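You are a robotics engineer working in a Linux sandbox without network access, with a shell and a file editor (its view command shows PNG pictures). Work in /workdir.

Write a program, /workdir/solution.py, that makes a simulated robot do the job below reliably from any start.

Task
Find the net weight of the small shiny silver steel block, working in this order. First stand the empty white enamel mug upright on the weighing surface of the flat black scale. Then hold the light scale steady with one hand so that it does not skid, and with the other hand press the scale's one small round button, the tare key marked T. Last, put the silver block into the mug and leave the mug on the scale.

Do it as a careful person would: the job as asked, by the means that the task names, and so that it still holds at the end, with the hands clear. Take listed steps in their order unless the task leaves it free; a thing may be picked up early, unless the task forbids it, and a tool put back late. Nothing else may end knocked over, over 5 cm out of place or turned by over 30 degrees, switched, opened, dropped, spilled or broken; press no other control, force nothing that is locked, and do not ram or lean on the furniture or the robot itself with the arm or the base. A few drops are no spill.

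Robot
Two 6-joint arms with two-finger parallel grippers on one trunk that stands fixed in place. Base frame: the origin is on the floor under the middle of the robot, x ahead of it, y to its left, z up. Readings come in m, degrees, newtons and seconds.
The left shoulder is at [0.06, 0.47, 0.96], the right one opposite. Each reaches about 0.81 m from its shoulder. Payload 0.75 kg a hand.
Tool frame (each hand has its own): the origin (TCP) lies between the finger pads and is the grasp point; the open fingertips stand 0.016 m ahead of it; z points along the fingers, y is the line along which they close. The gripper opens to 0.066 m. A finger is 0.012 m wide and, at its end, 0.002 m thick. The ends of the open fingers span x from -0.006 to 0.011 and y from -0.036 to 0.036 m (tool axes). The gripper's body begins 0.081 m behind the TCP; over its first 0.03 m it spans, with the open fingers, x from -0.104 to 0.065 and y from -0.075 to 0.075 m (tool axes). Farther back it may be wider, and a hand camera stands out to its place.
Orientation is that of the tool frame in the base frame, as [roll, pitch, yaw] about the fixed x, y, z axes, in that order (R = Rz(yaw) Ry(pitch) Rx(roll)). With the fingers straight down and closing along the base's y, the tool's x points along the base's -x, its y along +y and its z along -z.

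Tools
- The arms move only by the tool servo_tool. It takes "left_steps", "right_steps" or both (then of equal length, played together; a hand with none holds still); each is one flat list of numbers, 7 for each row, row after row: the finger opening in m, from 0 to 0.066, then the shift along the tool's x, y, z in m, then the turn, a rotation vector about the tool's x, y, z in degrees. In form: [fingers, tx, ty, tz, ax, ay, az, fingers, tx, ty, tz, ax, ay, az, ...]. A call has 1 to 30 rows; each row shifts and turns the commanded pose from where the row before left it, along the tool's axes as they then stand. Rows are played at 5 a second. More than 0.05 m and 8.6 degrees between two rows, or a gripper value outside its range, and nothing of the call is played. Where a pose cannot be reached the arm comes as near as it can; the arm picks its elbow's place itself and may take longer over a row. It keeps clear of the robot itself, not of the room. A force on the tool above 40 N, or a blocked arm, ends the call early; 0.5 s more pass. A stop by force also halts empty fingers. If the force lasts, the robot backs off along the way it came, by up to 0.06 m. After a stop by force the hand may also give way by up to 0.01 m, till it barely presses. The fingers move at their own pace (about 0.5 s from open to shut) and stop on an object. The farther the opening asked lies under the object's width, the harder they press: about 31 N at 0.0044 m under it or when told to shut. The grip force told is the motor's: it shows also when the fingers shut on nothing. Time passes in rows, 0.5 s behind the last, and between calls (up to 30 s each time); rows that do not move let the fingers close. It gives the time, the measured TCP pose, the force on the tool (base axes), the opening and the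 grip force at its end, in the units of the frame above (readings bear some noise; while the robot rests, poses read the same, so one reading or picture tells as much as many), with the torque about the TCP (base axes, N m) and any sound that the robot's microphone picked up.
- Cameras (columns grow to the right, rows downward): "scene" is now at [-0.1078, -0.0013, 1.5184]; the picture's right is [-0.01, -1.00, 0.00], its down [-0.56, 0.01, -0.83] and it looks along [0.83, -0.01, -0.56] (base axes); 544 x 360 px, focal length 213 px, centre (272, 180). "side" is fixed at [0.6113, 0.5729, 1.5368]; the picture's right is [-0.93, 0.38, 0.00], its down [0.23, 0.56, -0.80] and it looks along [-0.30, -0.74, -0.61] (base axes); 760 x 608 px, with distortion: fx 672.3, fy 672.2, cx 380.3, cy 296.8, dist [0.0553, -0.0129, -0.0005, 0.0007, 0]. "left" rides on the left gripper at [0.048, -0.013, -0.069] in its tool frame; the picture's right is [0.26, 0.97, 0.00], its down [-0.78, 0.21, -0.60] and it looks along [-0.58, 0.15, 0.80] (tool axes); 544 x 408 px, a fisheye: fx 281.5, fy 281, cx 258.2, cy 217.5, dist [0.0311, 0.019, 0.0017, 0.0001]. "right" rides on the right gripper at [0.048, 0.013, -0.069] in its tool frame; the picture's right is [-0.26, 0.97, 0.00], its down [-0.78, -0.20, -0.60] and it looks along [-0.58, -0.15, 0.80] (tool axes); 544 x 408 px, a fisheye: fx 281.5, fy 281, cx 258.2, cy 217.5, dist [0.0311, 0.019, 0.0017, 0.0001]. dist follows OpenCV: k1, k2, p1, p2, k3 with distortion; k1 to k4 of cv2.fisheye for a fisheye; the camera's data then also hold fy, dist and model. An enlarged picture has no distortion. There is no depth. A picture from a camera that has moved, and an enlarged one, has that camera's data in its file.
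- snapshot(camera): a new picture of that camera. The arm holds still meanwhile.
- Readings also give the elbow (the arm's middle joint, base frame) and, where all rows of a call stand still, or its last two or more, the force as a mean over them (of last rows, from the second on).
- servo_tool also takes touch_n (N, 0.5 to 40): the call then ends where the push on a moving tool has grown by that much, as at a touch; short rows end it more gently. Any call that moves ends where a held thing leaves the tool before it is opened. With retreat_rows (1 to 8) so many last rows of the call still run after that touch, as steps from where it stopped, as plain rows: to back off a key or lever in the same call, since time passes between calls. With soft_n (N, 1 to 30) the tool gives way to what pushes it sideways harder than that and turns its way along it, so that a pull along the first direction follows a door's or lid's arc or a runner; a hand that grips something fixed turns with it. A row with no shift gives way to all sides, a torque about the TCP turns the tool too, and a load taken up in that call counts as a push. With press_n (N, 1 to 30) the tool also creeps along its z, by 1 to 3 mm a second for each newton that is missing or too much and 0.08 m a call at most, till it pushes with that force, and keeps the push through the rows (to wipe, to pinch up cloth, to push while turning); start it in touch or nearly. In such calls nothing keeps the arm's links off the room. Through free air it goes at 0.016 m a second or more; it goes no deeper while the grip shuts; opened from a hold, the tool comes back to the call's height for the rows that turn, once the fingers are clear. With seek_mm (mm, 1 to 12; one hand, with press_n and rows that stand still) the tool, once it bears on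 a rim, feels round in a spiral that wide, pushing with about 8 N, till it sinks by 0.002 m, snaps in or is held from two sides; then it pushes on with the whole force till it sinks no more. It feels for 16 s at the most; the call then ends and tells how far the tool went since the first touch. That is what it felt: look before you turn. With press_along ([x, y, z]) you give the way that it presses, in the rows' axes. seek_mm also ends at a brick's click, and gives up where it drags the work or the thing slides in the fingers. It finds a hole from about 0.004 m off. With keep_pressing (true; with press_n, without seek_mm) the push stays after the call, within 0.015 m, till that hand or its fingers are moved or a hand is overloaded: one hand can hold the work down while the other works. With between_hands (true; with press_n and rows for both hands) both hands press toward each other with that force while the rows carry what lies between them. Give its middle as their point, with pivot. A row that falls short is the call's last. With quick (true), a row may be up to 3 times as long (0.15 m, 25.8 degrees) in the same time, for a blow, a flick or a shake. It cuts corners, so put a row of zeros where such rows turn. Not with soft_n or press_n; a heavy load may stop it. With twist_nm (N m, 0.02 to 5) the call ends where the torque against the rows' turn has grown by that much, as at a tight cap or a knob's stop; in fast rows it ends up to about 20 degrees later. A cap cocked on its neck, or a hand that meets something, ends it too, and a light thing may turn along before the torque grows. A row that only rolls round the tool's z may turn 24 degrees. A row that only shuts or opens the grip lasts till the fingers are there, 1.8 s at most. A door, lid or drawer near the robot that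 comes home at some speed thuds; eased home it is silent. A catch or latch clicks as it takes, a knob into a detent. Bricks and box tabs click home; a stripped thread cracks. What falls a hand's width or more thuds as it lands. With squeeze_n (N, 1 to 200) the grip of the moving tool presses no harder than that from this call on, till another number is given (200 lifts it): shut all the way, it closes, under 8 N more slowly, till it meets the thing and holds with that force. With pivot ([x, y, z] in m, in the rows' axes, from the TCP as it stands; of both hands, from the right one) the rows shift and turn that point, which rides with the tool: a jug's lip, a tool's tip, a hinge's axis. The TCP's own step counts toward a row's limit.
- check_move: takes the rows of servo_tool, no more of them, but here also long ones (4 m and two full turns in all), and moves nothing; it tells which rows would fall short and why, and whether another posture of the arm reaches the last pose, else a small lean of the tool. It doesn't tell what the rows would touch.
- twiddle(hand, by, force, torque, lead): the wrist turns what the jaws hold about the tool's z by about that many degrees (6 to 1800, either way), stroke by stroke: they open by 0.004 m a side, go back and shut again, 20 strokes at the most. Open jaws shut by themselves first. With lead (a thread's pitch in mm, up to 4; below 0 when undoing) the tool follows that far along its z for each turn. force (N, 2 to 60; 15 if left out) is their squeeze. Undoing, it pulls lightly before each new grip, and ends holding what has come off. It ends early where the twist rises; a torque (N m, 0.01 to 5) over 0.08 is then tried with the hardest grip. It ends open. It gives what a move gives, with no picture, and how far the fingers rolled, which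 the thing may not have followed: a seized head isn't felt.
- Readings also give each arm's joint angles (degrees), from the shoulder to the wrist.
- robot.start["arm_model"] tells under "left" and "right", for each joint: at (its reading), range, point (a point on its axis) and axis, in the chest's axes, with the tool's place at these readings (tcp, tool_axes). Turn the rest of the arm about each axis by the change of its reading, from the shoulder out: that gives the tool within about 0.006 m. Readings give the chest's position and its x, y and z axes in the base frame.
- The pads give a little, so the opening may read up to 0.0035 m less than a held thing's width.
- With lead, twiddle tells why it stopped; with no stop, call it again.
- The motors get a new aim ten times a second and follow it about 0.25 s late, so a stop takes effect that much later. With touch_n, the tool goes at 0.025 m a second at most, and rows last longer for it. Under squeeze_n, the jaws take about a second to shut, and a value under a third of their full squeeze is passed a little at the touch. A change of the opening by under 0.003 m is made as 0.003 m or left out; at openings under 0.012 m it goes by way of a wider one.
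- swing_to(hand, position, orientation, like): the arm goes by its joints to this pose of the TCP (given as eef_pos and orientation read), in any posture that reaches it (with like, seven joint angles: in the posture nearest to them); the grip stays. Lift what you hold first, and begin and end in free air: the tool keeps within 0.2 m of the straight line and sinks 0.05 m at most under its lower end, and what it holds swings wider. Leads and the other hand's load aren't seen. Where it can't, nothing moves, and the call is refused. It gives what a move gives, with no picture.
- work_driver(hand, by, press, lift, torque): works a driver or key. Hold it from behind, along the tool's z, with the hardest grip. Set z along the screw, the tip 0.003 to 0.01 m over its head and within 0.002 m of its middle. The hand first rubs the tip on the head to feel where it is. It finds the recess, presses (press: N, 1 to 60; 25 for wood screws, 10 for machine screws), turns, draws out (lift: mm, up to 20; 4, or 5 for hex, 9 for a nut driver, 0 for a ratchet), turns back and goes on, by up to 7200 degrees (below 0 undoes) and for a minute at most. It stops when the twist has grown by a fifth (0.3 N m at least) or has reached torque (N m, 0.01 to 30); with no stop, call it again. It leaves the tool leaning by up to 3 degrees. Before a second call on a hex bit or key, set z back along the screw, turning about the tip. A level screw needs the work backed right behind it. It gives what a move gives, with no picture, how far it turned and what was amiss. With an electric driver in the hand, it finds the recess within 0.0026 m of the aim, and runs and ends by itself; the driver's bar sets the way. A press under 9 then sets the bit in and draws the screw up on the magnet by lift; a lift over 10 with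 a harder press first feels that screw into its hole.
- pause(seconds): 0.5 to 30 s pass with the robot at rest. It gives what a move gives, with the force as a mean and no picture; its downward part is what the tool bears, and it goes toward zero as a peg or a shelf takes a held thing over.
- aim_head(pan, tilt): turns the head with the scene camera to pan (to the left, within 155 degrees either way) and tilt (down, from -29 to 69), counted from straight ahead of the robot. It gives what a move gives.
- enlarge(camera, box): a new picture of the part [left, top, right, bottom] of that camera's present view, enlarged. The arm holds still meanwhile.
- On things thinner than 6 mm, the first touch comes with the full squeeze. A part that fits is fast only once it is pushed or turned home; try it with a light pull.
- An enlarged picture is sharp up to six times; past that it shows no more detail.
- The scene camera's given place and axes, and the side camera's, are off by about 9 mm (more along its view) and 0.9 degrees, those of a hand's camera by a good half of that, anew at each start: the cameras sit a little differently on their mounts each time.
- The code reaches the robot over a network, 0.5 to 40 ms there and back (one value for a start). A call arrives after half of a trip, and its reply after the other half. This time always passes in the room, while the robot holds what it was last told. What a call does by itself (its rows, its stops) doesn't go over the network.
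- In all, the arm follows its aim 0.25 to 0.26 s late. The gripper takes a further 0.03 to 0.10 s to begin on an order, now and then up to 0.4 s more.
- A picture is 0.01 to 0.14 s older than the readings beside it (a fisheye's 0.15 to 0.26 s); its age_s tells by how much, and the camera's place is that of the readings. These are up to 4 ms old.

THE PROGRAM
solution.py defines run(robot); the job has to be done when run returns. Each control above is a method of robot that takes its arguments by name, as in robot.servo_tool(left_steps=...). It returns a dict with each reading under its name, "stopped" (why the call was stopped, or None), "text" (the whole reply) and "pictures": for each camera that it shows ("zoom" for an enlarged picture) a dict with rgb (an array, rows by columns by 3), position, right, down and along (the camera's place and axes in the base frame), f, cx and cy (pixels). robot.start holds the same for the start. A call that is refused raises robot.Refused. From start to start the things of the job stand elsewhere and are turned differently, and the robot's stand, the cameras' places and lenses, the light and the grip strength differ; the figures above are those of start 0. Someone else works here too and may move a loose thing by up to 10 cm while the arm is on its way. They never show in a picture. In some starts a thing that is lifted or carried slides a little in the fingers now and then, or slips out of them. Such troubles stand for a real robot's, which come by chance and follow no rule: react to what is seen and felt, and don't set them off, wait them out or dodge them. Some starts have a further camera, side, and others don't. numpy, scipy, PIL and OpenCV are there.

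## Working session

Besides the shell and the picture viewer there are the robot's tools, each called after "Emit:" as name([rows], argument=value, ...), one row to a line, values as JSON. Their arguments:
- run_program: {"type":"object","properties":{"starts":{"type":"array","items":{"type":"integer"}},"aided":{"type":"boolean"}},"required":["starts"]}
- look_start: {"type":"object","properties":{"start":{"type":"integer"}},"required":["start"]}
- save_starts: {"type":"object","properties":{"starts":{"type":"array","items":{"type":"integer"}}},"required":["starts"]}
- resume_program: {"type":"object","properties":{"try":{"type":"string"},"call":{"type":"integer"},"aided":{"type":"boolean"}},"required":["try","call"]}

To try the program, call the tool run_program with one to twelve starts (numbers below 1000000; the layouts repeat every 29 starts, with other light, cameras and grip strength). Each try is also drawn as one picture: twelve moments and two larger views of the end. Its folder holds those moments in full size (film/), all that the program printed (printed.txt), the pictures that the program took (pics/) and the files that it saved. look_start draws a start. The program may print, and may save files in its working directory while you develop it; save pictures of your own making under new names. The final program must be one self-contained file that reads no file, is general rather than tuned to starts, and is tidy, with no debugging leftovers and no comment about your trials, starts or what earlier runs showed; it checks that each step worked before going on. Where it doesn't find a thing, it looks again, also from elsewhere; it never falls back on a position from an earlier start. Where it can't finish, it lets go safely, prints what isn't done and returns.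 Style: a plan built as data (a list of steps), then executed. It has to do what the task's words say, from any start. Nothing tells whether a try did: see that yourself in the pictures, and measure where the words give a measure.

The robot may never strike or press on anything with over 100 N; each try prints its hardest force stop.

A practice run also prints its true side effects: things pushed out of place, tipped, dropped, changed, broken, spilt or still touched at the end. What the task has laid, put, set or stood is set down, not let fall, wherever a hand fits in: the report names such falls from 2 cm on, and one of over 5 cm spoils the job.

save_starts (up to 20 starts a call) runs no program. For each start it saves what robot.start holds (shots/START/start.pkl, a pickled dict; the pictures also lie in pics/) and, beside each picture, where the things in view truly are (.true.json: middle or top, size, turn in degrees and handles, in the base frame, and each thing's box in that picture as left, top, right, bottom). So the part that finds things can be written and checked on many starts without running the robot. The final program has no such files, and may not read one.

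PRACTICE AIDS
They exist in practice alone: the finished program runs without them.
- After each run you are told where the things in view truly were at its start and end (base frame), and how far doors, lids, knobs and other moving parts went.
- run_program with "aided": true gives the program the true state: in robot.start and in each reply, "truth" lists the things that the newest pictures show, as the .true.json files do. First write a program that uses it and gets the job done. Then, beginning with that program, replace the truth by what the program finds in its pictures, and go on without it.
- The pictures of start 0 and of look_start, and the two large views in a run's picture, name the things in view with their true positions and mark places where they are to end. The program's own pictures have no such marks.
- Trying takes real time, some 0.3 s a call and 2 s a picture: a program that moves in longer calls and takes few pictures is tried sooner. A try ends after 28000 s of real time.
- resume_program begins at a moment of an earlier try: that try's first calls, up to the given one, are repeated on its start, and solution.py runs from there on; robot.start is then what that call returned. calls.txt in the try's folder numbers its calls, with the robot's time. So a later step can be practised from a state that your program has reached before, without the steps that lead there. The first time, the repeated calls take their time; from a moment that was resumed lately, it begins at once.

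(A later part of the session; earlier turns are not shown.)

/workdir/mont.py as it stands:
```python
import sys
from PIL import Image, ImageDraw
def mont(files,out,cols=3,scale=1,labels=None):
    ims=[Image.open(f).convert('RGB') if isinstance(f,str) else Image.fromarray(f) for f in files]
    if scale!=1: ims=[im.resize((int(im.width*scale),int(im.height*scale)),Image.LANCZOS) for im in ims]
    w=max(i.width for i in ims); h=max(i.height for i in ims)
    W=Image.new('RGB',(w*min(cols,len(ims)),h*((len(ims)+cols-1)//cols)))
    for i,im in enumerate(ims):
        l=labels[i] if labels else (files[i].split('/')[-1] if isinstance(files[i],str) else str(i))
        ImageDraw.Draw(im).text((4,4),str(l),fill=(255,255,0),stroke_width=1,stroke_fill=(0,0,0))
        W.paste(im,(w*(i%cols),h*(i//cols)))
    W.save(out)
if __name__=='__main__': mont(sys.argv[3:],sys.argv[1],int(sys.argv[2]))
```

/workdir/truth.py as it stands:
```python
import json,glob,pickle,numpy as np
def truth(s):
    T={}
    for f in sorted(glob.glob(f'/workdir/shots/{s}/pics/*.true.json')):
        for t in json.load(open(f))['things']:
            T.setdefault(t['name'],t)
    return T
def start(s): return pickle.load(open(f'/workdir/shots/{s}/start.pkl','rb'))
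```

Emit:
run_program(starts=[1048,1049,1050,1051,1052,1053,1054,1055,1056,1057,1058,1059])

```text
start 1048: the program ran to its end; ended at 207 s after 152 calls; force stops 0; side effects: none; picture: runs/044_start1048/film.png
truly, at the start (base frame, m): enamel mug middle [0.407, -0.09, 0.94], turned 138.0 degrees; parts scale pan top [0.472, 0.112, 0.918], turned -173.0 degrees; parts scale middle [0.47, 0.13, 0.909], turned -173.0 degrees; hydraulic shop press middle [-2.18, -0.52, 0.765], turned 90.0 degrees; parts scale tare button middle [0.405, 0.209, 0.919], slid to -0.0 (shut 0.0, open 0.002); steel spacer block middle [0.339, 0.158, 0.907], turned 97.0 degrees; tinned lug on a board middle [0.4, -0.42, 0.911], turned -90.0 degrees; wire splice with sleeve middle [0.4, -0.6, 0.907], turned 100.0 degrees; dial gauge plunger middle [0.55, -0.34, 1.054], slid to -0.0 (shut 0.0, open 0.03); solder spool middle [0.5, -0.453, 0.914], turned -90.0 degrees; dial gauge stand middle [0.563, -0.34, 0.995], turned -90.0 degrees; finishing rag middle [0.533, 0.314, 0.902], its own corners [[0.613, 0.278, 0.901], [0.609, 0.278, 0.903], [0.46, 0.281, 0.901], [0.457, 0.284, 0.901]], 55% lying open; tapper spindle middle [0.46, -0.86, 1.06], slid to 0.0 (shut 0.0, open 0.012)
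truly, at the end (base frame, m): enamel mug middle [0.455, 0.111, 0.958], turned -156.0 degrees; parts scale pan top [0.473, 0.112, 0.918], turned -173.0 degrees; parts scale middle [0.47, 0.13, 0.909], turned -173.0 degrees; hydraulic shop press middle [-2.18, -0.52, 0.765], turned 90.0 degrees; parts scale tare button middle [0.405, 0.209, 0.919], slid to -0.0 (shut 0.0, open 0.002); steel spacer block middle [0.48, 0.107, 0.938], turned -132.0 degrees; powder coated bracket middle [0.34, 0.5, 0.917], turned 100.0 degrees; tinned lug on a board middle [0.4, -0.42, 0.911], turned -90.0 degrees; gummed carburetor middle [0.42, 0.6, 0.926], turned 105.0 degrees; wire splice with sleeve middle [0.4, -0.6, 0.907], turned 100.0 degrees; dial gauge plunger middle [0.55, -0.34, 1.054], slid to -0.0 (shut 0.0, open 0.03); solder spool middle [0.5, -0.453, 0.914], turned -90.0 degrees; dial gauge stand middle [0.563, -0.34, 0.995], turned -90.0 degrees; finishing rag middle [0.533, 0.314, 0.902], its own corners [[0.613, 0.278, 0.901], [0.609, 0.278, 0.903], [0.46, 0.281, 0.901], [0.457, 0.284, 0.901]], 55% lying open
truly, parts that move: parts scale tare button slides from 0 (shut) to 2 (open) mm: -0 at the start, -0 to 1 on the way, -0 at the end; dial gauge plunger slides from 0 (shut) to 30 (open) mm: -0 at the start, -0 to -0 on the way, -0 at the end; tapper spindle slides from 0 (shut) to 12 (open) mm: 0 at the start, 0 to 0 on the way, 0 at the end; paint shaker switch turns from 0 (shut) to 50 (open) degrees: -0 at the start, -0 to -0 on the way, -0 at the end; paint shaker cradle turns from -40 (shut) to 40 (open) degrees: -40 at the start, -40 to -40 on the way, -40 at the end; tape drawer slides from 0 (shut) to 328 (open) mm: 0 at the start, 0 to 0 on the way,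 0 at the end; screwdriver drawer slides from 0 (shut) to 328 (open) mm: -0 at the start, -0 to -0 on the way, -0 at the end; soldering station dial turns from 0 (shut) to 200 (open) degrees: 0 at the start, 0 to 0 on the way, 0 at the end
Trying to stand the mug on the scale: the mug is not where it was
Done; the display shows a net weight of 140 g.

start 1049: the program ran to its end; ended at 293 s after 200 calls; force stops 0; side effects: none; picture: runs/044_start1049/film.png
truly, at the start (base frame, m): enamel mug middle [0.436, 0.097, 0.94], turned 95.0 degrees; parts scale pan top [0.549, 0.311, 0.918], turned -3.0 degrees; parts scale middle [0.548, 0.293, 0.909], turned -3.0 degrees; hydraulic shop press middle [-2.18, -0.37, 0.765], turned 90.0 degrees; parts scale tare button middle [0.598, 0.204, 0.919], slid to -0.0 (shut 0.0, open 0.002); steel spacer block middle [0.311, 0.262, 0.907], turned 94.0 degrees; wire splice with sleeve middle [0.4, -0.45, 0.907], turned 100.0 degrees; tapper spindle middle [0.46, -0.71, 1.06], slid to 0.0 (shut 0.0, open 0.012); tinned lug on a board middle [0.4, -0.27, 0.911], turned -90.0 degrees; tapper crank middle [0.46, -0.769, 1.151], turned to 0.0 degrees (shut 0.0, open 4320.0); solder spool middle [0.5, -0.303, 0.914], turned -90.0 degrees; dial gauge plunger middle [0.55, -0.19, 1.054], slid to -0.0 (shut 0.0, open 0.03); finishing rag middle [0.533, 0.464, 0.902], its own corners [[0.613, 0.428, 0.901], [0.609, 0.428, 0.903], [0.46, 0.431, 0.901], [0.457, 0.434, 0.901]], 55% lying open; paint shaker switch middle [0.654, 0.21, 0.929], turned to -0.0 degrees (shut 0.0, open 50.0); marker drawer middle [0.476, -0.548, 0.765], slid to 0.0 (shut 0.0, open 0.328); powder coated bracket middle [0.34, 0.65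, 0.917], turned 100.0 degrees
truly, at the end (base frame, m): enamel mug middle [0.527, 0.294, 0.958], turned 138.0 degrees; parts scale pan top [0.546, 0.27, 0.918], turned -3.0 degrees; parts scale middle [0.545, 0.252, 0.909], turned -3.0 degrees; hydraulic shop press middle [-2.18, -0.37, 0.765], turned 90.0 degrees; parts scale tare button middle [0.596, 0.163, 0.919], slid to -0.0 (shut 0.0, open 0.002); steel spacer block middle [0.545, 0.283, 0.929], turned 165.0 degrees; wire splice with sleeve middle [0.4, -0.45, 0.907], turned 100.0 degrees; powder coated bracket middle [0.34, 0.65, 0.917], turned 100.0 degrees; tinned lug on a board middle [0.4, -0.27, 0.911], turned -90.0 degrees; tapper crank middle [0.46, -0.769, 1.151], turned to 0.0 degrees (shut 0.0, open 4320.0); finishing rag middle [0.532, 0.463, 0.902], its own corners [[0.613, 0.428, 0.901], [0.609, 0.429, 0.903], [0.452, 0.433, 0.902], [0.457, 0.431, 0.901]], 55% lying open; gummed carburetor middle [0.42, 0.75, 0.926], turned 105.0 degrees; solder spool middle [0.5, -0.303, 0.914], turned -90.0 degrees; dial gauge plunger middle [0.55, -0.19, 1.054], slid to -0.0 (shut 0.0, open 0.03)
truly, parts that move: parts scale tare button slides from 0 (shut) to 2 (open) mm: -0 at the start, -0 to 0.8 on the way, -0 at the end; tapper spindle slides from 0 (shut) to 12 (open) mm: 0 at the start, 0 to 0 on the way, 0 at the end; tapper crank turns from 0 (shut) to 4320 (open) degrees: 0 at the start, 0 to 0 on the way, 0 at the end; dial gauge plunger slides from 0 (shut) to 30 (open) mm: -0 at the start, -0 to -0 on the way, -0 at the end; paint shaker switch turns from 0 (shut) to 50 (open) degrees: -0 at the start, -0 to -0 on the way, -0 at the end; marker drawer slides from 0 (shut) to 328 (open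) mm: 0 at the start, 0 to 0 on the way, 0 at the end; paint shaker cradle turns from -40 (shut) to 40 (open) degrees: -40 at the start, -40 to -40 on the way, -40 at the end; ultrasonic cleaner switch turns from 0 (shut) to 50 (open) degrees: -0 at the start, -0 to -0 on the way, -0 at the end
Trying to stand the mug on the scale: the mug is not where it was
Done; the display shows a net weight of 140 g.

start 1050: the program ran to its end; ended at 217 s after 159 calls; force stops 0; side effects: none; picture: runs/044_start1050/film.png
truly, at the start (base frame, m): enamel mug middle [0.42, 0.021, 0.94], turned 148.0 degrees; parts scale pan top [0.534, 0.258, 0.918], turned -2.0 degrees; parts scale middle [0.533, 0.24, 0.909], turned -2.0 degrees; hydraulic shop press middle [-2.18, -0.37, 0.765], turned 90.0 degrees; parts scale tare button middle [0.586, 0.152, 0.919], slid to -0.0 (shut 0.0, open 0.002); steel spacer block middle [0.303, 0.291, 0.907], turned 59.0 degrees; wire splice with sleeve middle [0.4, -0.45, 0.907], turned 100.0 degrees; tapper spindle middle [0.46, -0.71, 1.06], slid to 0.0 (shut 0.0, open 0.012); tinned lug on a board middle [0.4, -0.27, 0.911], turned -90.0 degrees; tapper crank middle [0.46, -0.769, 1.151], turned to 0.0 degrees (shut 0.0, open 4320.0); solder spool middle [0.5, -0.303, 0.914], turned -90.0 degrees; dial gauge plunger middle [0.55, -0.19, 1.054], slid to -0.0 (shut 0.0, open 0.03); marker drawer middle [0.476, -0.548, 0.765], slid to 0.0 (shut 0.0, open 0.328); dial gauge stand middle [0.563, -0.19, 0.995], turned -90.0 degrees; finishing rag middle [0.533, 0.464, 0.902], its own corners [[0.613, 0.428, 0.901], [0.609, 0.428, 0.903], [0.46, 0.431, 0.901], [0.457, 0.434, 0.901]], 55% lying open; paint shaker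 switch middle [0.654, 0.21, 0.929], turned to -0.0 degrees (shut 0.0, open 50.0)
truly, at the end (base frame, m): enamel mug middle [0.515, 0.279, 0.958], turned 175.0 degrees; parts scale pan top [0.534, 0.258, 0.918], turned -2.0 degrees; parts scale middle [0.533, 0.24, 0.909], turned -2.0 degrees; hydraulic shop press middle [-2.18, -0.37, 0.765], turned 90.0 degrees; parts scale tare button middle [0.586, 0.152, 0.919], slid to -0.0 (shut 0.0, open 0.002); steel spacer block middle [0.543, 0.276, 0.929], turned 170.0 degrees; wire splice with sleeve middle [0.4, -0.45, 0.907], turned 100.0 degrees; powder coated bracket middle [0.34, 0.65, 0.917], turned 100.0 degrees; tapper spindle middle [0.46, -0.71, 1.06], slid to 0.0 (shut 0.0, open 0.012); tinned lug on a board middle [0.4, -0.27, 0.911], turned -90.0 degrees; tapper crank middle [0.46, -0.769, 1.151], turned to 0.0 degrees (shut 0.0, open 4320.0); finishing rag middle [0.533, 0.464, 0.902], its own corners [[0.613, 0.428, 0.901], [0.609, 0.428, 0.903], [0.46, 0.431, 0.901], [0.457, 0.434, 0.901]], 55% lying open; gummed carburetor middle [0.42, 0.75, 0.926], turned 105.0 degrees; solder spool middle [0.5, -0.303, 0.914], turned -90.0 degrees; dial gauge plunger middle [0.55, -0.19, 1.054], slid to -0.0 (shut 0.0, open 0.03)
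truly, parts that move: parts scale tare button slides from 0 (shut) to 2 (open) mm: -0 at the start, -0 to 2 on the way, -0 at the end; tapper spindle slides from 0 (shut) to 12 (open) mm: 0 at the start, 0 to 0 on the way, 0 at the end; tapper crank turns from 0 (shut) to 4320 (open) degrees: 0 at the start, 0 to 0 on the way, 0 at the end; dial gauge plunger slides from 0 (shut) to 30 (open) mm: -0 at the start, -0 to -0 on the way, -0 at the end; marker drawer slides from 0 (shut) to 328 (open) mm: 0 at the start, 0 to 0 on the way, 0 at the end; paint shaker switch turns from 0 (shut) to 50 (open) degrees: -0 at the start, -0 to -0 on the way, -0 at the end; paint shaker cradle turns from -40 (shut) to 40 (open) degrees: -40 at the start, -40 to -40 on the way, -40 at the end; tape drawer slides from 0 (shut) to 328 (open) mm: 0 at the start, 0 to 0 on the way, 0 at the end
Done; the display shows a net weight of 140 g.

start 1051: the program ran to its end; ended at 330 s after 230 calls; force stops 0; side effects: none; picture: runs/044_start1051/film.png
truly, at the start (base frame, m): enamel mug middle [0.434, -0.121, 0.94], turned 57.0 degrees; parts scale pan top [0.428, 0.19, 0.918], turned 76.0 degrees; parts scale middle [0.445, 0.186, 0.909], turned 76.0 degrees; parts scale tare button middle [0.542, 0.219, 0.919], slid to -0.0 (shut 0.0, open 0.002); steel spacer block middle [0.368, 0.021, 0.907], turned -51.0 degrees; wire splice with sleeve middle [0.4, -0.55, 0.907], turned 100.0 degrees; tinned lug on a board middle [0.4, -0.37, 0.911], turned -90.0 degrees; dial gauge plunger middle [0.55, -0.29, 1.054], slid to -0.0 (shut 0.0, open 0.03); solder spool middle [0.5, -0.403, 0.914], turned -90.0 degrees; dial gauge stand middle [0.563, -0.29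, 0.995], turned -90.0 degrees; finishing rag middle [0.533, 0.364, 0.902], its own corners [[0.613, 0.328, 0.901], [0.609, 0.328, 0.903], [0.46, 0.331, 0.901], [0.457, 0.334, 0.901]], 55% lying open; tapper crank middle [0.46, -0.869, 1.151], turned to 0.0 degrees (shut 0.0, open 4320.0); paint shaker switch middle [0.654, 0.11, 0.929], turned to -0.0 degrees (shut 0.0, open 50.0)
truly, at the end (base frame, m): enamel mug middle [0.403, 0.191, 0.958], turned 132.0 degrees; parts scale pan top [0.428, 0.19, 0.918], turned 76.0 degrees; parts scale middle [0.445, 0.186, 0.909], turned 76.0 degrees; hydraulic shop press middle [-2.18, -0.47, 0.765], turned 90.0 degrees; parts scale tare button middle [0.542, 0.219, 0.919], slid to -0.0 (shut 0.0, open 0.002); steel spacer block middle [0.416, 0.178, 0.929], turned -40.0 degrees; powder coated bracket middle [0.34, 0.55, 0.917], turned 100.0 degrees; wire splice with sleeve middle [0.4, -0.55, 0.907], turned 100.0 degrees; tinned lug on a board middle [0.4, -0.37, 0.911], turned -90.0 degrees; gummed carburetor middle [0.42, 0.65, 0.926], turned 105.0 degrees; solder spool middle [0.5, -0.403, 0.914], turned -90.0 degrees; dial gauge plunger middle [0.55, -0.29, 1.054], slid to -0.0 (shut 0.0, open 0.03); finishing rag middle [0.533, 0.364, 0.902], its own corners [[0.613, 0.328, 0.901], [0.609, 0.328, 0.903], [0.46, 0.331, 0.901], [0.457, 0.334, 0.901]], 55% lying open; dial gauge stand middle [0.563, -0.29, 0.995], turned -90.0 degrees
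truly, parts that move: parts scale tare button slides from 0 (shut) to 2 (open) mm: -0 at the start, -0 to 1.1 on the way, -0 at the end; dial gauge plunger slides from 0 (shut) to 30 (open) mm: -0 at the start, -0 to -0 on the way, -0 at the end; tapper crank turns from 0 (shut) to 4320 (open) degrees: 0 at the start, 0 to 0 on the way, 0 at the end; paint shaker switch turns from 0 (shut) to 50 (open) degrees: -0 at the start, -0 to -0 on the way, -0 at the end; tape drawer slides from 0 (shut) to 328 (open) mm: 0 at the start, 0 to 0 on the way, 0 at the end; screwdriver drawer slides from 0 (shut) to 328 (open) mm: -0 at the start, -0 to -0 on the way, -0 at the end; paint shaker cradle turns from -40 (shut) to 40 (open) degrees: -40 at the start, -40 to -40 on the way, -40 at the end; soldering station dial turns from 0 (shut) to 200 (open) degrees: 0 at the start, 0 to 0 on the way, 0 at the end
Trying to put the block into the mug: the left arm was stopped: stopped in row 5 (left hand): the held thing left the tool; the commanded pose is now the measured one
Done; the display shows a net weight of 140 g.

start 1052: the program ran to its end; ended at 263 s after 187 calls; force stops 0; side effects: none; picture: runs/044_start1052/film.png
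truly, at the start (base frame, m): enamel mug middle [0.405, -0.138, 0.94], turned -168.0 degrees; parts scale pan top [0.495, 0.119, 0.918], turned 116.0 degrees; parts scale middle [0.511, 0.127, 0.909], turned 116.0 degrees; hydraulic shop press middle [-2.18, -0.52, 0.765], turned 90.0 degrees; parts scale tare button middle [0.564, 0.214, 0.919], slid to -0.0 (shut 0.0, open 0.002); steel spacer block middle [0.297, 0.106, 0.907], turned 81.0 degrees; finishing rag middle [0.533, 0.314, 0.902], its own corners [[0.613, 0.278, 0.901], [0.609, 0.278, 0.903], [0.46, 0.281, 0.901], [0.457, 0.284, 0.901]], 55% lying open; dial gauge plunger middle [0.55, -0.34, 1.054], slid to -0.0 (shut 0.0, open 0.03); powder coated bracket middle [0.34, 0.5, 0.917], turned 100.0 degrees; tinned lug on a board middle [0.4, -0.42, 0.911], turned -90.0 degrees; dial gauge stand middle [0.563, -0.34, 0.995], turned -90.0 degrees; tape drawer middle [0.476, 0.252, 0.765], slid to 0.0 (shut 0.0, open 0.328); soldering iron lead middle [0.624, -0.194, 0.906]
truly, at the end (base frame, m): enamel mug middle [0.484, 0.117, 0.958], turned -165.0 degrees; parts scale pan top [0.496, 0.119, 0.918], turned 117.0 degrees; parts scale middle [0.512, 0.127, 0.909], turned 117.0 degrees; hydraulic shop press middle [-2.18, -0.52, 0.765], turned 90.0 degrees; parts scale tare button middle [0.564, 0.215, 0.919], slid to -0.0 (shut 0.0, open 0.002); steel spacer block middle [0.508, 0.109, 0.943], turned -41.0 degrees; powder coated bracket middle [0.34, 0.5, 0.917], turned 100.0 degrees; tinned lug on a board middle [0.4, -0.42, 0.911], turned -90.0 degrees; gummed carburetor middle [0.42, 0.6, 0.926], turned 105.0 degrees; wire splice with sleeve middle [0.4, -0.6, 0.907], turned 100.0 degrees;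 dial gauge plunger middle [0.55, -0.34, 1.054], slid to -0.0 (shut 0.0, open 0.03); solder spool middle [0.5, -0.453, 0.914], turned -90.0 degrees; dial gauge stand middle [0.563, -0.34, 0.995], turned -90.0 degrees; finishing rag middle [0.533, 0.314, 0.902], its own corners [[0.613, 0.278, 0.901], [0.609, 0.278, 0.903], [0.46, 0.281, 0.901], [0.457, 0.284, 0.901]], 55% lying open
truly, parts that move: parts scale tare button slides from 0 (shut) to 2 (open) mm: -0 at the start, -0 to 2 on the way, -0 at the end; dial gauge plunger slides from 0 (shut) to 30 (open) mm: -0 at the start, -0 to -0 on the way, -0 at the end; tape drawer slides from 0 (shut) to 328 (open) mm: 0 at the start, 0 to 0 on the way, 0 at the end; paint shaker switch turns from 0 (shut) to 50 (open) degrees: -0 at the start, -0 to -0 on the way, -0 at the end; paint shaker cradle turns from -40 (shut) to 40 (open) degrees: -40 at the start, -40 to -40 on the way, -40 at the end; screwdriver drawer slides from 0 (shut) to 328 (open) mm: -0 at the start, -0 to -0 on the way, -0 at the end; soldering station dial turns from 0 (shut) to 200 (open) degrees: 0 at the start, 0 to 0 on the way, 0 at the end; ultrasonic cleaner switch turns from 0 (shut) to 50 (open) degrees: -0 at the start, -0 to -0 on the way, -0 at the end
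Done; the display shows a net weight of 140 g.

start 1053: the program ran to its end; ended at 278 s after 197 calls; force stops 0; side effects: none; picture: runs/044_start1053/film.png
truly, at the start (base frame, m): enamel mug middle [0.505, -0.089, 0.94], turned 74.0 degrees; parts scale pan top [0.575, 0.107, 0.918], turned 97.0 degrees; parts scale middle [0.593, 0.109, 0.909], turned 97.0 degrees; hydraulic shop press middle [-2.08, -0.47, 0.765], turned 90.0 degrees; parts scale tare button middle [0.672, 0.174, 0.919], slid to -0.0 (shut 0.0, open 0.002); steel spacer block middle [0.425, 0.223, 0.907], turned -9.0 degrees; wire splice with sleeve middle [0.5, -0.55, 0.907], turned 100.0 degrees; tinned lug on a board middle [0.5, -0.37, 0.911], turned -90.0 degrees; solder spool middle [0.6, -0.403, 0.914], turned -90.0 degrees; dial gauge plunger middle [0.65, -0.29, 1.054], slid to -0.0 (shut 0.0, open 0.03); tapper spindle middle [0.56, -0.81, 1.06], slid to 0.0 (shut 0.0, open 0.012)
truly, at the end (base frame, m): enamel mug middle [0.56, 0.111, 0.958], turned 90.0 degrees; parts scale pan top [0.576, 0.109, 0.918], turned 96.0 degrees; parts scale middle [0.594, 0.111, 0.909], turned 96.0 degrees; hydraulic shop press middle [-2.08, -0.47, 0.765], turned 90.0 degrees; parts scale tare button middle [0.673, 0.175, 0.919], slid to -0.0 (shut 0.0, open 0.002); steel spacer block middle [0.571, 0.086, 0.942], turned 146.0 degrees; powder coated bracket middle [0.44, 0.55, 0.917], turned 100.0 degrees; wire splice with sleeve middle [0.5, -0.55, 0.907], turned 100.0 degrees; tinned lug on a board middle [0.5, -0.37, 0.911], turned -90.0 degrees; gummed carburetor middle [0.52, 0.65, 0.926], turned 105.0 degrees; solder spool middle [0.6, -0.403, 0.914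], turned -90.0 degrees
truly, parts that move: parts scale tare button slides from 0 (shut) to 2 (open) mm: -0 at the start, -0 to 1.7 on the way, -0 at the end; dial gauge plunger slides from 0 (shut) to 30 (open) mm: -0 at the start, -0 to -0 on the way, -0 at the end; tapper spindle slides from 0 (shut) to 12 (open) mm: 0 at the start, 0 to 0 on the way, 0 at the end; paint shaker switch turns from 0 (shut) to 50 (open) degrees: -0 at the start, -0 to -0 on the way, -0 at the end; screwdriver drawer slides from 0 (shut) to 328 (open) mm: -0 at the start, -0 to -0 on the way, -0 at the end; soldering station dial turns from 0 (shut) to 200 (open) degrees: 0 at the start, 0 to 0 on the way, 0 at the end; tape drawer slides from 0 (shut) to 328 (open) mm: 0 at the start, 0 to 0 on the way, 0 at the end; paint shaker cradle turns from -40 (shut) to 40 (open) degrees: -40 at the start, -40 to -40 on the way, -40 at the end
Trying to stand the mug on the scale: the mug is not where it was
Done; the display shows a net weight of 140 g.

start 1054: the program ran to its end; ended at 262 s after 187 calls; force stops 0; side effects: none; picture: runs/044_start1054/film.png
truly, at the start (base frame, m): enamel mug middle [0.429, -0.018, 0.94], turned -54.0 degrees; parts scale pan top [0.524, 0.265, 0.918], turned -105.0 degrees; parts scale middle [0.507, 0.27, 0.909], turned -105.0 degrees; hydraulic shop press middle [-2.18, -0.37, 0.765], turned 90.0 degrees; parts scale tare button middle [0.41, 0.239, 0.919], slid to -0.0 (shut 0.0, open 0.002); steel spacer block middle [0.327, 0.115, 0.907], turned 71.0 degrees; wire splice with sleeve middle [0.4, -0.45, 0.907], turned 100.0 degrees; tapper spindle middle [0.46, -0.71, 1.06], slid to 0.0 (shut 0.0, open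 0.012); tinned lug on a board middle [0.4, -0.27, 0.911], turned -90.0 degrees; solder spool middle [0.5, -0.303, 0.914], turned -90.0 degrees; dial gauge plunger middle [0.55, -0.19, 1.054], slid to -0.0 (shut 0.0, open 0.03); finishing rag middle [0.533, 0.464, 0.902], its own corners [[0.613, 0.428, 0.901], [0.609, 0.428, 0.903], [0.46, 0.431, 0.901], [0.457, 0.434, 0.901]], 55% lying open; powder coated bracket middle [0.34, 0.65, 0.917], turned 100.0 degrees; marker drawer middle [0.476, -0.548, 0.765], slid to 0.0 (shut 0.0, open 0.328); dial gauge stand middle [0.563, -0.19, 0.995], turned -90.0 degrees; paint shaker switch middle [0.654, 0.21, 0.929], turned to -0.0 degrees (shut 0.0, open 50.0)
truly, at the end (base frame, m): enamel mug middle [0.533, 0.231, 0.958], turned -7.0 degrees; parts scale pan top [0.517, 0.236, 0.918], turned -105.0 degrees; parts scale middle [0.5, 0.24, 0.909], turned -105.0 degrees; hydraulic shop press middle [-2.18, -0.37, 0.765], turned 90.0 degrees; parts scale tare button middle [0.403, 0.209, 0.919], slid to -0.0 (shut 0.0, open 0.002); steel spacer block middle [0.52, 0.23, 0.929], turned 147.0 degrees; wire splice with sleeve middle [0.4, -0.45, 0.907], turned 100.0 degrees; powder coated bracket middle [0.34, 0.65, 0.917], turned 100.0 degrees; tapper spindle middle [0.46, -0.71, 1.06], slid to 0.0 (shut 0.0, open 0.012); tinned lug on a board middle [0.4, -0.27, 0.911], turned -90.0 degrees; finishing rag middle [0.533, 0.464, 0.902], its own corners [[0.613, 0.428, 0.901], [0.609, 0.428, 0.903], [0.46, 0.431, 0.901], [0.457, 0.434, 0.901]], 55% lying open; gummed carburetor middle [0.42, 0.75, 0.926], turned 105.0 degrees; solder spool middle [0.5, -0.303, 0.914], turned -90.0 degrees; dial gauge plunger middle [0.55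, -0.19, 1.054], slid to -0.0 (shut 0.0, open 0.03)
truly, parts that move: parts scale tare button slides from 0 (shut) to 2 (open) mm: -0 at the start, -0 to 2 on the way, -0 at the end; tapper spindle slides from 0 (shut) to 12 (open) mm: 0 at the start, 0 to 0 on the way, 0 at the end; dial gauge plunger slides from 0 (shut) to 30 (open) mm: -0 at the start, -0 to -0 on the way, -0 at the end; marker drawer slides from 0 (shut) to 328 (open) mm: 0 at the start, 0 to 0 on the way, 0 at the end; paint shaker switch turns from 0 (shut) to 50 (open) degrees: -0 at the start, -0 to -0 on the way, -0 at the end; paint shaker cradle turns from -40 (shut) to 40 (open) degrees: -40 at the start, -40 to -40 on the way, -40 at the end; tape drawer slides from 0 (shut) to 328 (open) mm: 0 at the start, 0 to 0 on the way, 0 at the end; ultrasonic cleaner switch turns from 0 (shut) to 50 (open) degrees: -0 at the start, -0 to -0 on the way, -0 at the end
Trying to put the block into the mug: the left arm was stopped: stopped in row 8 (left hand): the held thing left the tool; the commanded pose is now the measured one
Done; the display shows a net weight of 140 g.

start 1055: the program ran to its end; ended at 475 s after 325 calls; force stops 0; side effects: none; picture: runs/044_start1055/film.png
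truly, at the start (base frame, m): enamel mug middle [0.441, -0.176, 0.94], turned 83.0 degrees; parts scale pan top [0.527, 0.071, 0.918], turned -113.0 degrees; parts scale middle [0.51, 0.078, 0.909], turned -113.0 degrees; hydraulic shop press middle [-2.18, -0.57, 0.765], turned 90.0 degrees; parts scale tare button middle [0.409, 0.06, 0.919], slid to -0.0 (shut 0.0, open 0.002); steel spacer block middle [0.314, 0.027, 0.907], turned 153.0 degrees; dial gauge plunger middle [0.55, -0.39, 1.054], slid to -0.0 (shut 0.0, open 0.03); finishing rag middle [0.533, 0.264, 0.902], its own corners [[0.613, 0.228, 0.901], [0.609, 0.228, 0.903], [0.46, 0.231, 0.901], [0.457, 0.234, 0.901]], 55% lying open; powder coated bracket middle [0.34, 0.45, 0.917], turned 100.0 degrees; tinned lug on a board middle [0.4, -0.47, 0.911], turned -90.0 degrees
truly, at the end (base frame, m): enamel mug middle [0.43, -0.021, 0.947], turned 171.0 degrees; parts scale pan top [0.527, 0.071, 0.918], turned -113.0 degrees; parts scale middle [0.51, 0.078, 0.909], turned -113.0 degrees; hydraulic shop press middle [-2.18, -0.57, 0.765], turned 90.0 degrees; parts scale tare button middle [0.409, 0.061, 0.919], slid to -0.0 (shut 0.0, open 0.002); steel spacer block middle [0.314, 0.027, 0.907], turned 153.0 degrees; powder coated bracket middle [0.34, 0.45, 0.917], turned 100.0 degrees; tinned lug on a board middle [0.4, -0.47, 0.911], turned -90.0 degrees; gummed carburetor middle [0.42, 0.55, 0.926], turned 105.0 degrees; dial gauge plunger middle [0.55, -0.39, 1.054], slid to -0.0 (shut 0.0, open 0.03); wire splice with sleeve middle [0.4, -0.65, 0.907], turned 100.0 degrees; solder spool middle [0.5, -0.503, 0.914], turned -90.0 degrees; dial gauge stand middle [0.563, -0.39, 0.995],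 turned -90.0 degrees; finishing rag middle [0.533, 0.264, 0.902], its own corners [[0.613, 0.228, 0.901], [0.609, 0.228, 0.903], [0.46, 0.231, 0.901], [0.457, 0.234, 0.901]], 55% lying open; rusty coat hook middle [0.4, 0.8, 0.919], turned 110.0 degrees
truly, parts that move: parts scale tare button slides from 0 (shut) to 2 (open) mm: -0 at the start, -0 to -0 on the way, -0 at the end; dial gauge plunger slides from 0 (shut) to 30 (open) mm: -0 at the start, -0 to -0 on the way, -0 at the end; paint shaker switch turns from 0 (shut) to 50 (open) degrees: -0 at the start, -0 to -0 on the way, -0 at the end; paint shaker cradle turns from -40 (shut) to 40 (open) degrees: -40 at the start, -40 to -40 on the way, -40 at the end; tape drawer slides from 0 (shut) to 328 (open) mm: 0 at the start, 0 to 0 on the way, 0 at the end; screwdriver drawer slides from 0 (shut) to 328 (open) mm: -0 at the start, -0 to -0 on the way, -0 at the end; soldering station dial turns from 0 (shut) to 200 (open) degrees: 0 at the start, 0 to 0 on the way, 0 at the end; ultrasonic cleaner switch turns from 0 (shut) to 50 (open) degrees: -0 at the start, -0 to -0 on the way, -0 at the end
Trying to stand the mug on the scale: the left arm was stopped: stopped in row 5 (left hand): the held thing left the tool; the commanded pose is now the measured one
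Trying to stand the mug on the scale: the mug was not found
Trying to stand the mug on the scale: the mug was not found
Trying to stand the mug on the scale: the mug was not found
Trying to stand the mug on the scale: the mug was not found
Trying to stand the mug on the scale: the mug was not found
Trying to stand the mug on the scale: the mug was not found
Trying to stand the mug on the scale: the mug was not found
Trying to stand the mug on the scale: the mug was not found
Trying to stand the mug on the scale: the mug was not found
Not done: stand the mug on the scale; hold the scale and press its tare key; put the block into the mug

start 1056: the program ran to its end; ended at 212 s after 156 calls; force stops 0; side effects: none; picture: runs/044_start1056/film.png
truly, at the start (base frame, m): enamel mug middle [0.331, -0.121, 0.94], turned 159.0 degrees; parts scale pan top [0.501, 0.093, 0.918], turned 90.0 degrees; parts scale middle [0.519, 0.093, 0.909], turned 90.0 degrees; parts scale tare button middle [0.605, 0.148, 0.919], slid to -0.0 (shut 0.0, open 0.002); steel spacer block middle [0.363, 0.148, 0.907], turned -140.0 degrees; tinned lug on a board middle [0.4, -0.47, 0.911], turned -90.0 degrees; dial gauge plunger middle [0.55, -0.39, 1.054], slid to -0.0 (shut 0.0, open 0.03); solder spool middle [0.5, -0.503, 0.914], turned -90.0 degrees; wire splice with sleeve middle [0.4, -0.65, 0.907], turned 100.0 degrees; dial gauge stand middle [0.563, -0.39, 0.995], turned -90.0 degrees; powder coated bracket middle [0.34, 0.45, 0.917], turned 100.0 degrees; finishing rag middle [0.533, 0.264, 0.902], its own corners [[0.613, 0.228, 0.901], [0.609, 0.228, 0.903], [0.46, 0.231, 0.901], [0.457, 0.234, 0.901]], 55% lying open; tape drawer middle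 [0.476, 0.202, 0.765], slid to 0.0 (shut 0.0, open 0.328); gummed carburetor middle [0.42, 0.55, 0.926], turned 105.0 degrees
truly, at the end (base frame, m): enamel mug middle [0.481, 0.078, 0.958], turned -149.0 degrees; parts scale pan top [0.501, 0.093, 0.918], turned 90.0 degrees; parts scale middle [0.519, 0.093, 0.909], turned 90.0 degrees; parts scale tare button middle [0.605, 0.148, 0.919], slid to -0.0 (shut 0.0, open 0.002); steel spacer block middle [0.507, 0.074, 0.943], turned -41.0 degrees; powder coated bracket middle [0.34, 0.45, 0.917], turned 100.0 degrees; tinned lug on a board middle [0.4, -0.47, 0.911], turned -90.0 degrees; gummed carburetor middle [0.42, 0.55, 0.926], turned 105.0 degrees; dial gauge plunger middle [0.55, -0.39, 1.054], slid to -0.0 (shut 0.0, open 0.03); wire splice with sleeve middle [0.4, -0.65, 0.907], turned 100.0 degrees; solder spool middle [0.5, -0.503, 0.914], turned -90.0 degrees; dial gauge stand middle [0.563, -0.39, 0.995], turned -90.0 degrees; finishing rag middle [0.533, 0.264, 0.902], its own corners [[0.613, 0.228, 0.901], [0.609, 0.228, 0.903], [0.46, 0.231, 0.901], [0.457, 0.234, 0.901]], 55% lying open; rusty coat hook middle [0.4, 0.8, 0.919], turned 110.0 degrees
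truly, parts that move: parts scale tare button slides from 0 (shut) to 2 (open) mm: -0 at the start, -0 to 2 on the way, -0 at the end; dial gauge plunger slides from 0 (shut) to 30 (open) mm: -0 at the start, -0 to -0 on the way, -0 at the end; tape drawer slides from 0 (shut) to 328 (open) mm: 0 at the start, 0 to 0 on the way, 0 at the end; paint shaker switch turns from 0 (shut) to 50 (open) degrees: -0 at the start, -0 to -0 on the way, -0 at the end; ultrasonic cleaner switch turns from 0 (shut) to 50 (open) degrees: -0 at the start, -0 to -0 on the way, -0 at the end; paint shaker cradle turns from -40 (shut) to 40 (open) degrees: -40 at the start, -40 to -40 on the way, -40 at the end; screwdriver drawer slides from 0 (shut) to 328 (open) mm: -0 at the start, -0 to -0 on the way, -0 at the end; soldering station dial turns from 0 (shut) to 200 (open) degrees: 0 at the start, 0 to 0 on the way, 0 at the end
Done; the display shows a net weight of 140 g.

start 1057: the program ran to its end; ended at 230 s after 168 calls; force stops 0; side effects: none; picture: runs/044_start1057/film.png
truly, at the start (base frame, m): enamel mug middle [0.43, -0.133, 0.94], turned -178.0 degrees; parts scale pan top [0.359, 0.103, 0.918], turned 90.0 degrees; parts scale middle [0.377, 0.103, 0.909], turned 90.0 degrees; parts scale tare button middle [0.463, 0.158, 0.919], slid to -0.0 (shut 0.0, open 0.002); steel spacer block middle [0.314, -0.052, 0.907], turned 19.0 degrees; finishing rag middle [0.533, 0.264, 0.902], its own corners [[0.613, 0.228, 0.901], [0.609, 0.228, 0.903], [0.46, 0.231, 0.901], [0.457, 0.234, 0.901]], 55% lying open; dial gauge plunger middle [0.55, -0.39, 1.054], slid to -0.0 (shut 0.0, open 0.03); powder coated bracket middle [0.34, 0.45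, 0.917], turned 100.0 degrees
truly, at the end (base frame, m): enamel mug middle [0.353, 0.095, 0.958], turned -145.0 degrees; parts scale pan top [0.359, 0.103, 0.918], turned 90.0 degrees; parts scale middle [0.377, 0.103, 0.909], turned 90.0 degrees; hydraulic shop press middle [-2.18, -0.57, 0.765], turned 90.0 degrees; parts scale tare button middle [0.463, 0.158, 0.919], slid to -0.0 (shut 0.0, open 0.002); steel spacer block middle [0.367, 0.1, 0.929], turned 50.0 degrees; powder coated bracket middle [0.34, 0.45, 0.917], turned 100.0 degrees; tinned lug on a board middle [0.4, -0.47, 0.911], turned -90.0 degrees; gummed carburetor middle [0.42, 0.55, 0.926], turned 105.0 degrees; dial gauge plunger middle [0.55, -0.39, 1.054], slid to -0.0 (shut 0.0, open 0.03); wire splice with sleeve middle [0.4, -0.65, 0.907], turned 100.0 degrees; solder spool middle [0.5, -0.503, 0.914], turned -90.0 degrees; dial gauge stand middle [0.563, -0.39, 0.995], turned -90.0 degrees; finishing rag middle [0.533, 0.264, 0.902], its own corners [[0.613, 0.228, 0.901], [0.609, 0.228, 0.903], [0.46, 0.231, 0.901], [0.457, 0.234, 0.901]], 55% lying open; rusty coat hook middle [0.4, 0.8, 0.919], turned 110.0 degrees
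truly, parts that move: parts scale tare button slides from 0 (shut) to 2 (open) mm: -0 at the start, -0 to 1.7 on the way, -0 at the end; dial gauge plunger slides from 0 (shut) to 30 (open) mm: -0 at the start, -0 to -0 on the way, -0 at the end; paint shaker switch turns from 0 (shut) to 50 (open) degrees: -0 at the start, -0 to -0 on the way, -0 at the end; tape drawer slides from 0 (shut) to 328 (open) mm: 0 at the start, 0 to 0 on the way, 0 at the end; screwdriver drawer slides from 0 (shut) to 328 (open) mm: -0 at the start, -0 to -0 on the way, -0 at the end; soldering station dial turns from 0 (shut) to 200 (open) degrees: 0 at the start, 0 to 0 on the way, 0 at the end; paint shaker cradle turns from -40 (shut) to 40 (open) degrees: -40 at the start, -40 to -40 on the way, -40 at the end; ultrasonic cleaner switch turns from 0 (shut) to 50 (open) degrees: -0 at the start, -0 to -0 on the way, -0 at the end
Done; the display shows a net weight of 140 g.

start 1058: the program ran to its end; ended at 314 s after 232 calls; force stops 0; side effects: none; picture: runs/044_start1058/film.png
truly, at the start (base frame, m): enamel mug middle [0.404, -0.164, 0.94], turned -127.0 degrees; parts scale pan top [0.531, 0.086, 0.918], turned 91.0 degrees; parts scale middle [0.549, 0.086, 0.909], turned 91.0 degrees; parts scale tare button middle [0.634, 0.142, 0.919], slid to -0.0 (shut 0.0, open 0.002); steel spacer block middle [0.365, 0.119, 0.907], turned -105.0 degrees; powder coated bracket middle [0.39, 0.45, 0.917], turned 100.0 degrees; finishing rag middle [0.583, 0.264, 0.902], its own corners [[0.663, 0.228, 0.901], [0.659, 0.228, 0.903], [0.51, 0.231, 0.901], [0.507, 0.234, 0.901]], 55% lying open
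truly, at the end (base frame, m): enamel mug middle [0.507, 0.07, 0.958], turned -144.0 degrees; parts scale pan top [0.531, 0.086, 0.918], turned 91.0 degrees; parts scale middle [0.549, 0.086, 0.909], turned 91.0 degrees; parts scale tare button middle [0.634, 0.142, 0.919], slid to -0.0 (shut 0.0, open 0.002); steel spacer block middle [0.515, 0.064, 0.942], turned 68.0 degrees; powder coated bracket middle [0.39, 0.45, 0.917], turned 100.0 degrees; tinned lug on a board middle [0.45, -0.47, 0.911], turned -90.0 degrees; gummed carburetor middle [0.47, 0.55, 0.926], turned 105.0 degrees; wire splice with sleeve middle [0.45, -0.65, 0.907], turned 100.0 degrees; dial gauge plunger middle [0.6, -0.39, 1.054], slid to -0.0 (shut 0.0, open 0.03); solder spool middle [0.55, -0.503, 0.914], turned -90.0 degrees; dial gauge stand middle [0.613, -0.39, 0.995], turned -90.0 degrees
truly, parts that move: parts scale tare button slides from 0 (shut) to 2 (open) mm: -0 at the start, -0 to 2 on the way, -0 at the end; dial gauge plunger slides from 0 (shut) to 30 (open) mm: -0 at the start, -0 to -0 on the way, -0 at the end; paint shaker switch turns from 0 (shut) to 50 (open) degrees: -0 at the start, -0 to -0 on the way, -0 at the end; tape drawer slides from 0 (shut) to 328 (open) mm: 0 at the start, 0 to 0 on the way, 0 at the end; paint shaker cradle turns from -40 (shut) to 40 (open) degrees: -40 at the start, -40 to -40 on the way, -40 at the end; screwdriver drawer slides from 0 (shut) to 328 (open) mm: -0 at the start, -0 to -0 on the way, -0 at the end; soldering station dial turns from 0 (shut) to 200 (open) degrees: 0 at the start, 0 to 0 on the way, 0 at the end; ultrasonic cleaner switch turns from 0 (shut) to 50 (open) degrees: -0 at the start, -0 to -0 on the way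, -0 at the end
Trying to stand the mug on the scale: the mug is not where it was
Done; the display shows a net weight of 140 g.

start 1059: the program ran to its end; ended at 227 s after 171 calls; force stops 0; side effects: none; picture: runs/044_start1059/film.png
truly, at the start (base frame, m): enamel mug middle [0.51, -0.097, 0.94], turned 64.0 degrees; parts scale pan top [0.531, 0.194, 0.918], turned -56.0 degrees; parts scale middle [0.516, 0.184, 0.909], turned -56.0 degrees; parts scale tare button middle [0.476, 0.09, 0.919], slid to -0.0 (shut 0.0, open 0.002); steel spacer block middle [0.474, 0.013, 0.907], turned 140.0 degrees; tinned lug on a board middle [0.5, -0.37, 0.911], turned -90.0 degrees; dial gauge plunger middle [0.65, -0.29, 1.054], slid to -0.0 (shut 0.0, open 0.03)
truly, at the end (base frame, m): enamel mug middle [0.542, 0.197, 0.958], turned 26.0 degrees; parts scale pan top [0.531, 0.194, 0.918], turned -56.0 degrees; parts scale middle [0.516, 0.184, 0.909], turned -56.0 degrees; parts scale tare button middle [0.476, 0.09, 0.919], slid to -0.0 (shut 0.0, open 0.002); steel spacer block middle [0.537, 0.183, 0.929], turned 139.0 degrees; powder coated bracket middle [0.44, 0.55, 0.917], turned 100.0 degrees; wire splice with sleeve middle [0.5, -0.55, 0.907], turned 100.0 degrees; tinned lug on a board middle [0.5, -0.37, 0.911], turned -90.0 degrees; gummed carburetor middle [0.52, 0.65, 0.926], turned 105.0 degrees; solder spool middle [0.6, -0.403, 0.914], turned -90.0 degrees
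truly, parts that move: parts scale tare button slides from 0 (shut) to 2 (open) mm: -0 at the start, -0 to 1.3 on the way, -0 at the end; dial gauge plunger slides from 0 (shut) to 30 (open) mm: -0 at the start, -0 to -0 on the way, -0 at the end; paint shaker switch turns from 0 (shut) to 50 (open) degrees: -0 at the start, -0 to -0 on the way, -0 at the end; screwdriver drawer slides from 0 (shut) to 328 (open) mm: 0 at the start, 0 to 0 on the way, 0 at the end; soldering station dial turns from 0 (shut) to 200 (open) degrees: 0 at the start, 0 to 0 on the way, 0 at the end; tape drawer slides from 0 (shut) to 328 (open) mm: 0 at the start, 0 to 0 on the way, 0 at the end; ultrasonic cleaner switch turns from 0 (shut) to 50 (open) degrees: -0 at the start, -0 to -0 on the way, -0 at the end; paint shaker cradle turns from -40 (shut) to 40 (open) degrees: -40 at the start, -40 to -40 on the way, -40 at the end
Done; the display shows a net weight of 140 g.
```

View /workdir/runs/044_start1055/film.png

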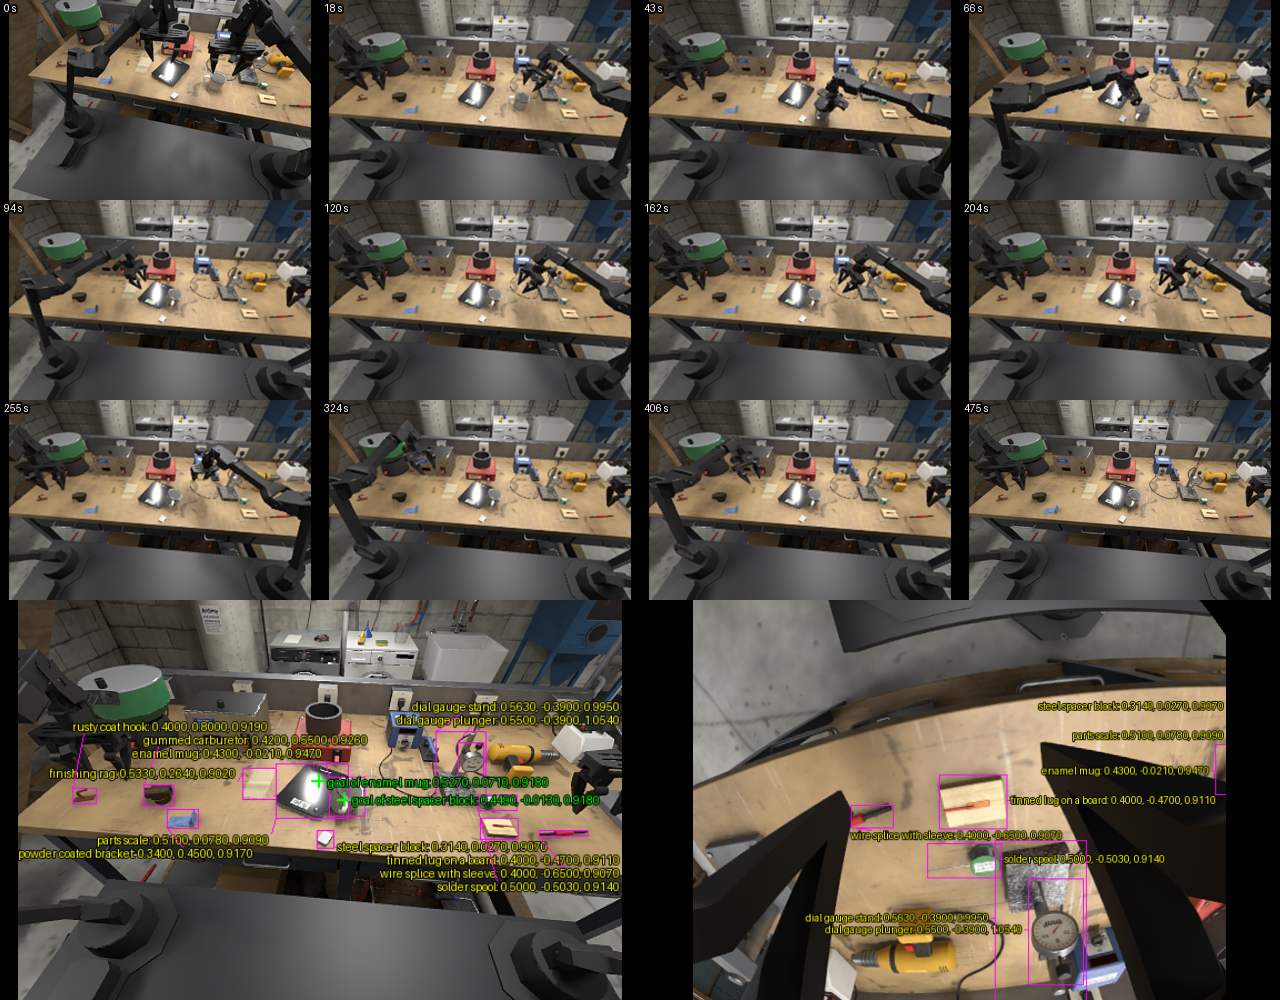

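```bash
cd /workdir && ls runs/044_start1055/pics | grep png | head -60; sed -n 1,90p runs/044_start1055/calls.txt | awk '{printf "%s %s %s; ", $1,$2,$4}'
```

```text
000_left.png
000_right.png
000_scene.png
000_side.png
005_scene.png
006_zoom.png
011_right.png
016_right.png
021_right.png
034_zoom.png
053_left.png
058_left.png
062_left.png
079_zoom.png
084_left.png
089_left.png
094_left.png
104_right.png
109_right.png
114_zoom.png
119_left.png
124_left.png
128_left.png
138_right.png
142_right.png
148_zoom.png
153_left.png
157_left.png
162_left.png
171_right.png
175_right.png
181_zoom.png
185_left.png
190_left.png
194_left.png
203_right.png
208_right.png
213_zoom.png
217_left.png
222_left.png
226_left.png
235_right.png
239_right.png
244_zoom.png
249_left.png
253_left.png
257_left.png
266_right.png
270_right.png
276_zoom.png
280_left.png
284_left.png
289_left.png
297_right.png
302_right.png
307_zoom.png
311_left.png
315_left.png
320_left.png
328_right.png
1 2.4 swing_to; 2 4.3 swing_to; 3 5.5 aim_head; 4 5.5 snapshot; 5 5.6 enlarge; 6 11.2 servo_tool; 7 12.2 servo_tool; 8 13.2 pause; 9 13.2 snapshot; 10 17.9 servo_tool; 11 18.8 servo_tool; 12 19.8 pause; 13 19.9 snapshot; 14 25.6 servo_tool; 15 26.5 servo_tool; 16 27.6 pause; 17 27.6 snapshot; 18 29.1 servo_tool; 19 30.3 servo_tool; 20 31.4 servo_tool; 21 32.4 servo_tool; 22 33.4 servo_tool; 23 34.7 servo_tool; 24 36.1 servo_tool; 25 37.4 servo_tool; 26 39.0 servo_tool; 27 40.5 servo_tool; 28 40.6 enlarge; 29 41.9 servo_tool; 30 42.8 servo_tool; 31 43.8 servo_tool; 32 44.7 servo_tool; 33 45.7 servo_tool; 34 46.6 servo_tool; 35 48.0 servo_tool; 36 49.7 servo_tool; 37 50.7 servo_tool; 38 55.2 servo_tool; 39 56.0 swing_to; 40 59.4 servo_tool; 41 60.4 servo_tool; 42 61.4 pause; 43 61.4 snapshot; 44 64.0 servo_tool; 45 64.9 servo_tool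; 46 66.0 pause; 47 66.0 snapshot; 48 68.5 servo_tool; 49 69.7 servo_tool; 50 70.7 pause; 51 70.8 snapshot; 52 72.3 servo_tool; 53 73.4 servo_tool; 54 74.6 servo_tool; 55 75.5 servo_tool; 56 76.5 servo_tool; 57 78.0 servo_tool; 58 79.4 servo_tool; 59 81.0 servo_tool; 60 83.0 servo_tool; 61 84.7 servo_tool; 62 85.5 servo_tool; 63 88.7 servo_tool; 64 89.4 swing_to; 65 89.5 enlarge; 66 93.6 servo_tool; 67 94.6 servo_tool; 68 95.6 pause; 69 95.7 snapshot; 70 100.2 servo_tool; 71 101.1 servo_tool; 72 102.1 pause; 73 102.2 snapshot; 74 106.0 servo_tool; 75 107.0 servo_tool; 76 108.0 pause; 77 108.1 snapshot; 78 109.9 servo_tool; 79 110.7 servo_tool; 80 113.0 servo_tool; 81 113.8 swing_to; 82 117.7 servo_tool; 83 118.6 servo_tool; 84 119.7 pause; 85 119.7 snapshot; 86 124.3 servo_tool; 87 125.2 servo_tool; 88 126.3 pause; 89 126.3 snapshot; 90 128.2 servo_tool; 
```

```bash
cd /workdir && python mont.py /tmp/m.png 2 runs/044_start1055/pics/079_zoom.png runs/044_start1055/pics/084_left.png runs/044_start1055/pics/104_right.png runs/044_start1055/pics/109_right.png; cat replay.py | head -40
```

```text
# replay a try's looks offline: Replay(run).hand('227_left','block') / .head(212)
import sys,json,numpy as np,cv2,importlib,os
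m=importlib.import_module(os.environ.get('LIB','lib'))
from rp import pic
from truth import start
from scipy.spatial.transform import Rotation
np.set_printoptions(precision=1,suppress=True,linewidth=170)
S0=start(0)
NOM={s:m.Pose(S0[s+'_eef_pos'],Rotation.from_euler('xyz',S0[s+'_orientation'],degrees=True).as_matrix()).inverse()*m.camera_of(S0['pictures'][s]) for s in m.SHOULDERS}
def reply(side,p,width=.066):
    P=m.camera_of(p)*NOM[side].inverse()
    return {side+'_eef_pos':P.p,side+'_orientation':Rotation.from_matrix(P.R).as_euler('xyz',degrees=True),side+'_width':width,'text':'','pictures':{side:p}}
class Replay:
    def __init__(s,run):
        s.run=run; a,b=(reply(x,pic(run,'000_'+x)) for x in m.SHOULDERS); s.start={**a,**b,'pictures':{**a['pictures'],**b['pictures']}}
        s.job=m.Job(s)
    def pause(s,**k): return s.now
    def snapshot(s,**k): return s.now
    def head(s,n):
        j=s.job; p=pic(s.run,'%03d_zoom'%n); v=m.View(p,m.camera_of(p))
        j.find_scale(v,m.WORK_MIDDLE,m.WORK_SPAN); j.find_mug(v,m.WORK_MIDDLE,m.WORK_SPAN)
        j.bench.map_clutter(j.bench.masked(v,'scale','mug')); j.find_block_on_bench(v,m.WORK_MIDDLE,m.WORK_SPAN)
    def arm(s,name):
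        side=name.split('_')[1]; s.now=reply(side,pic(s.run,name)); arm=s.job.arms[side=='right']
        o=s.job.other(arm); o.aim=o.home; return arm
    def hand(s,name,thing): return s.job.measure(s.arm(name),thing)
```

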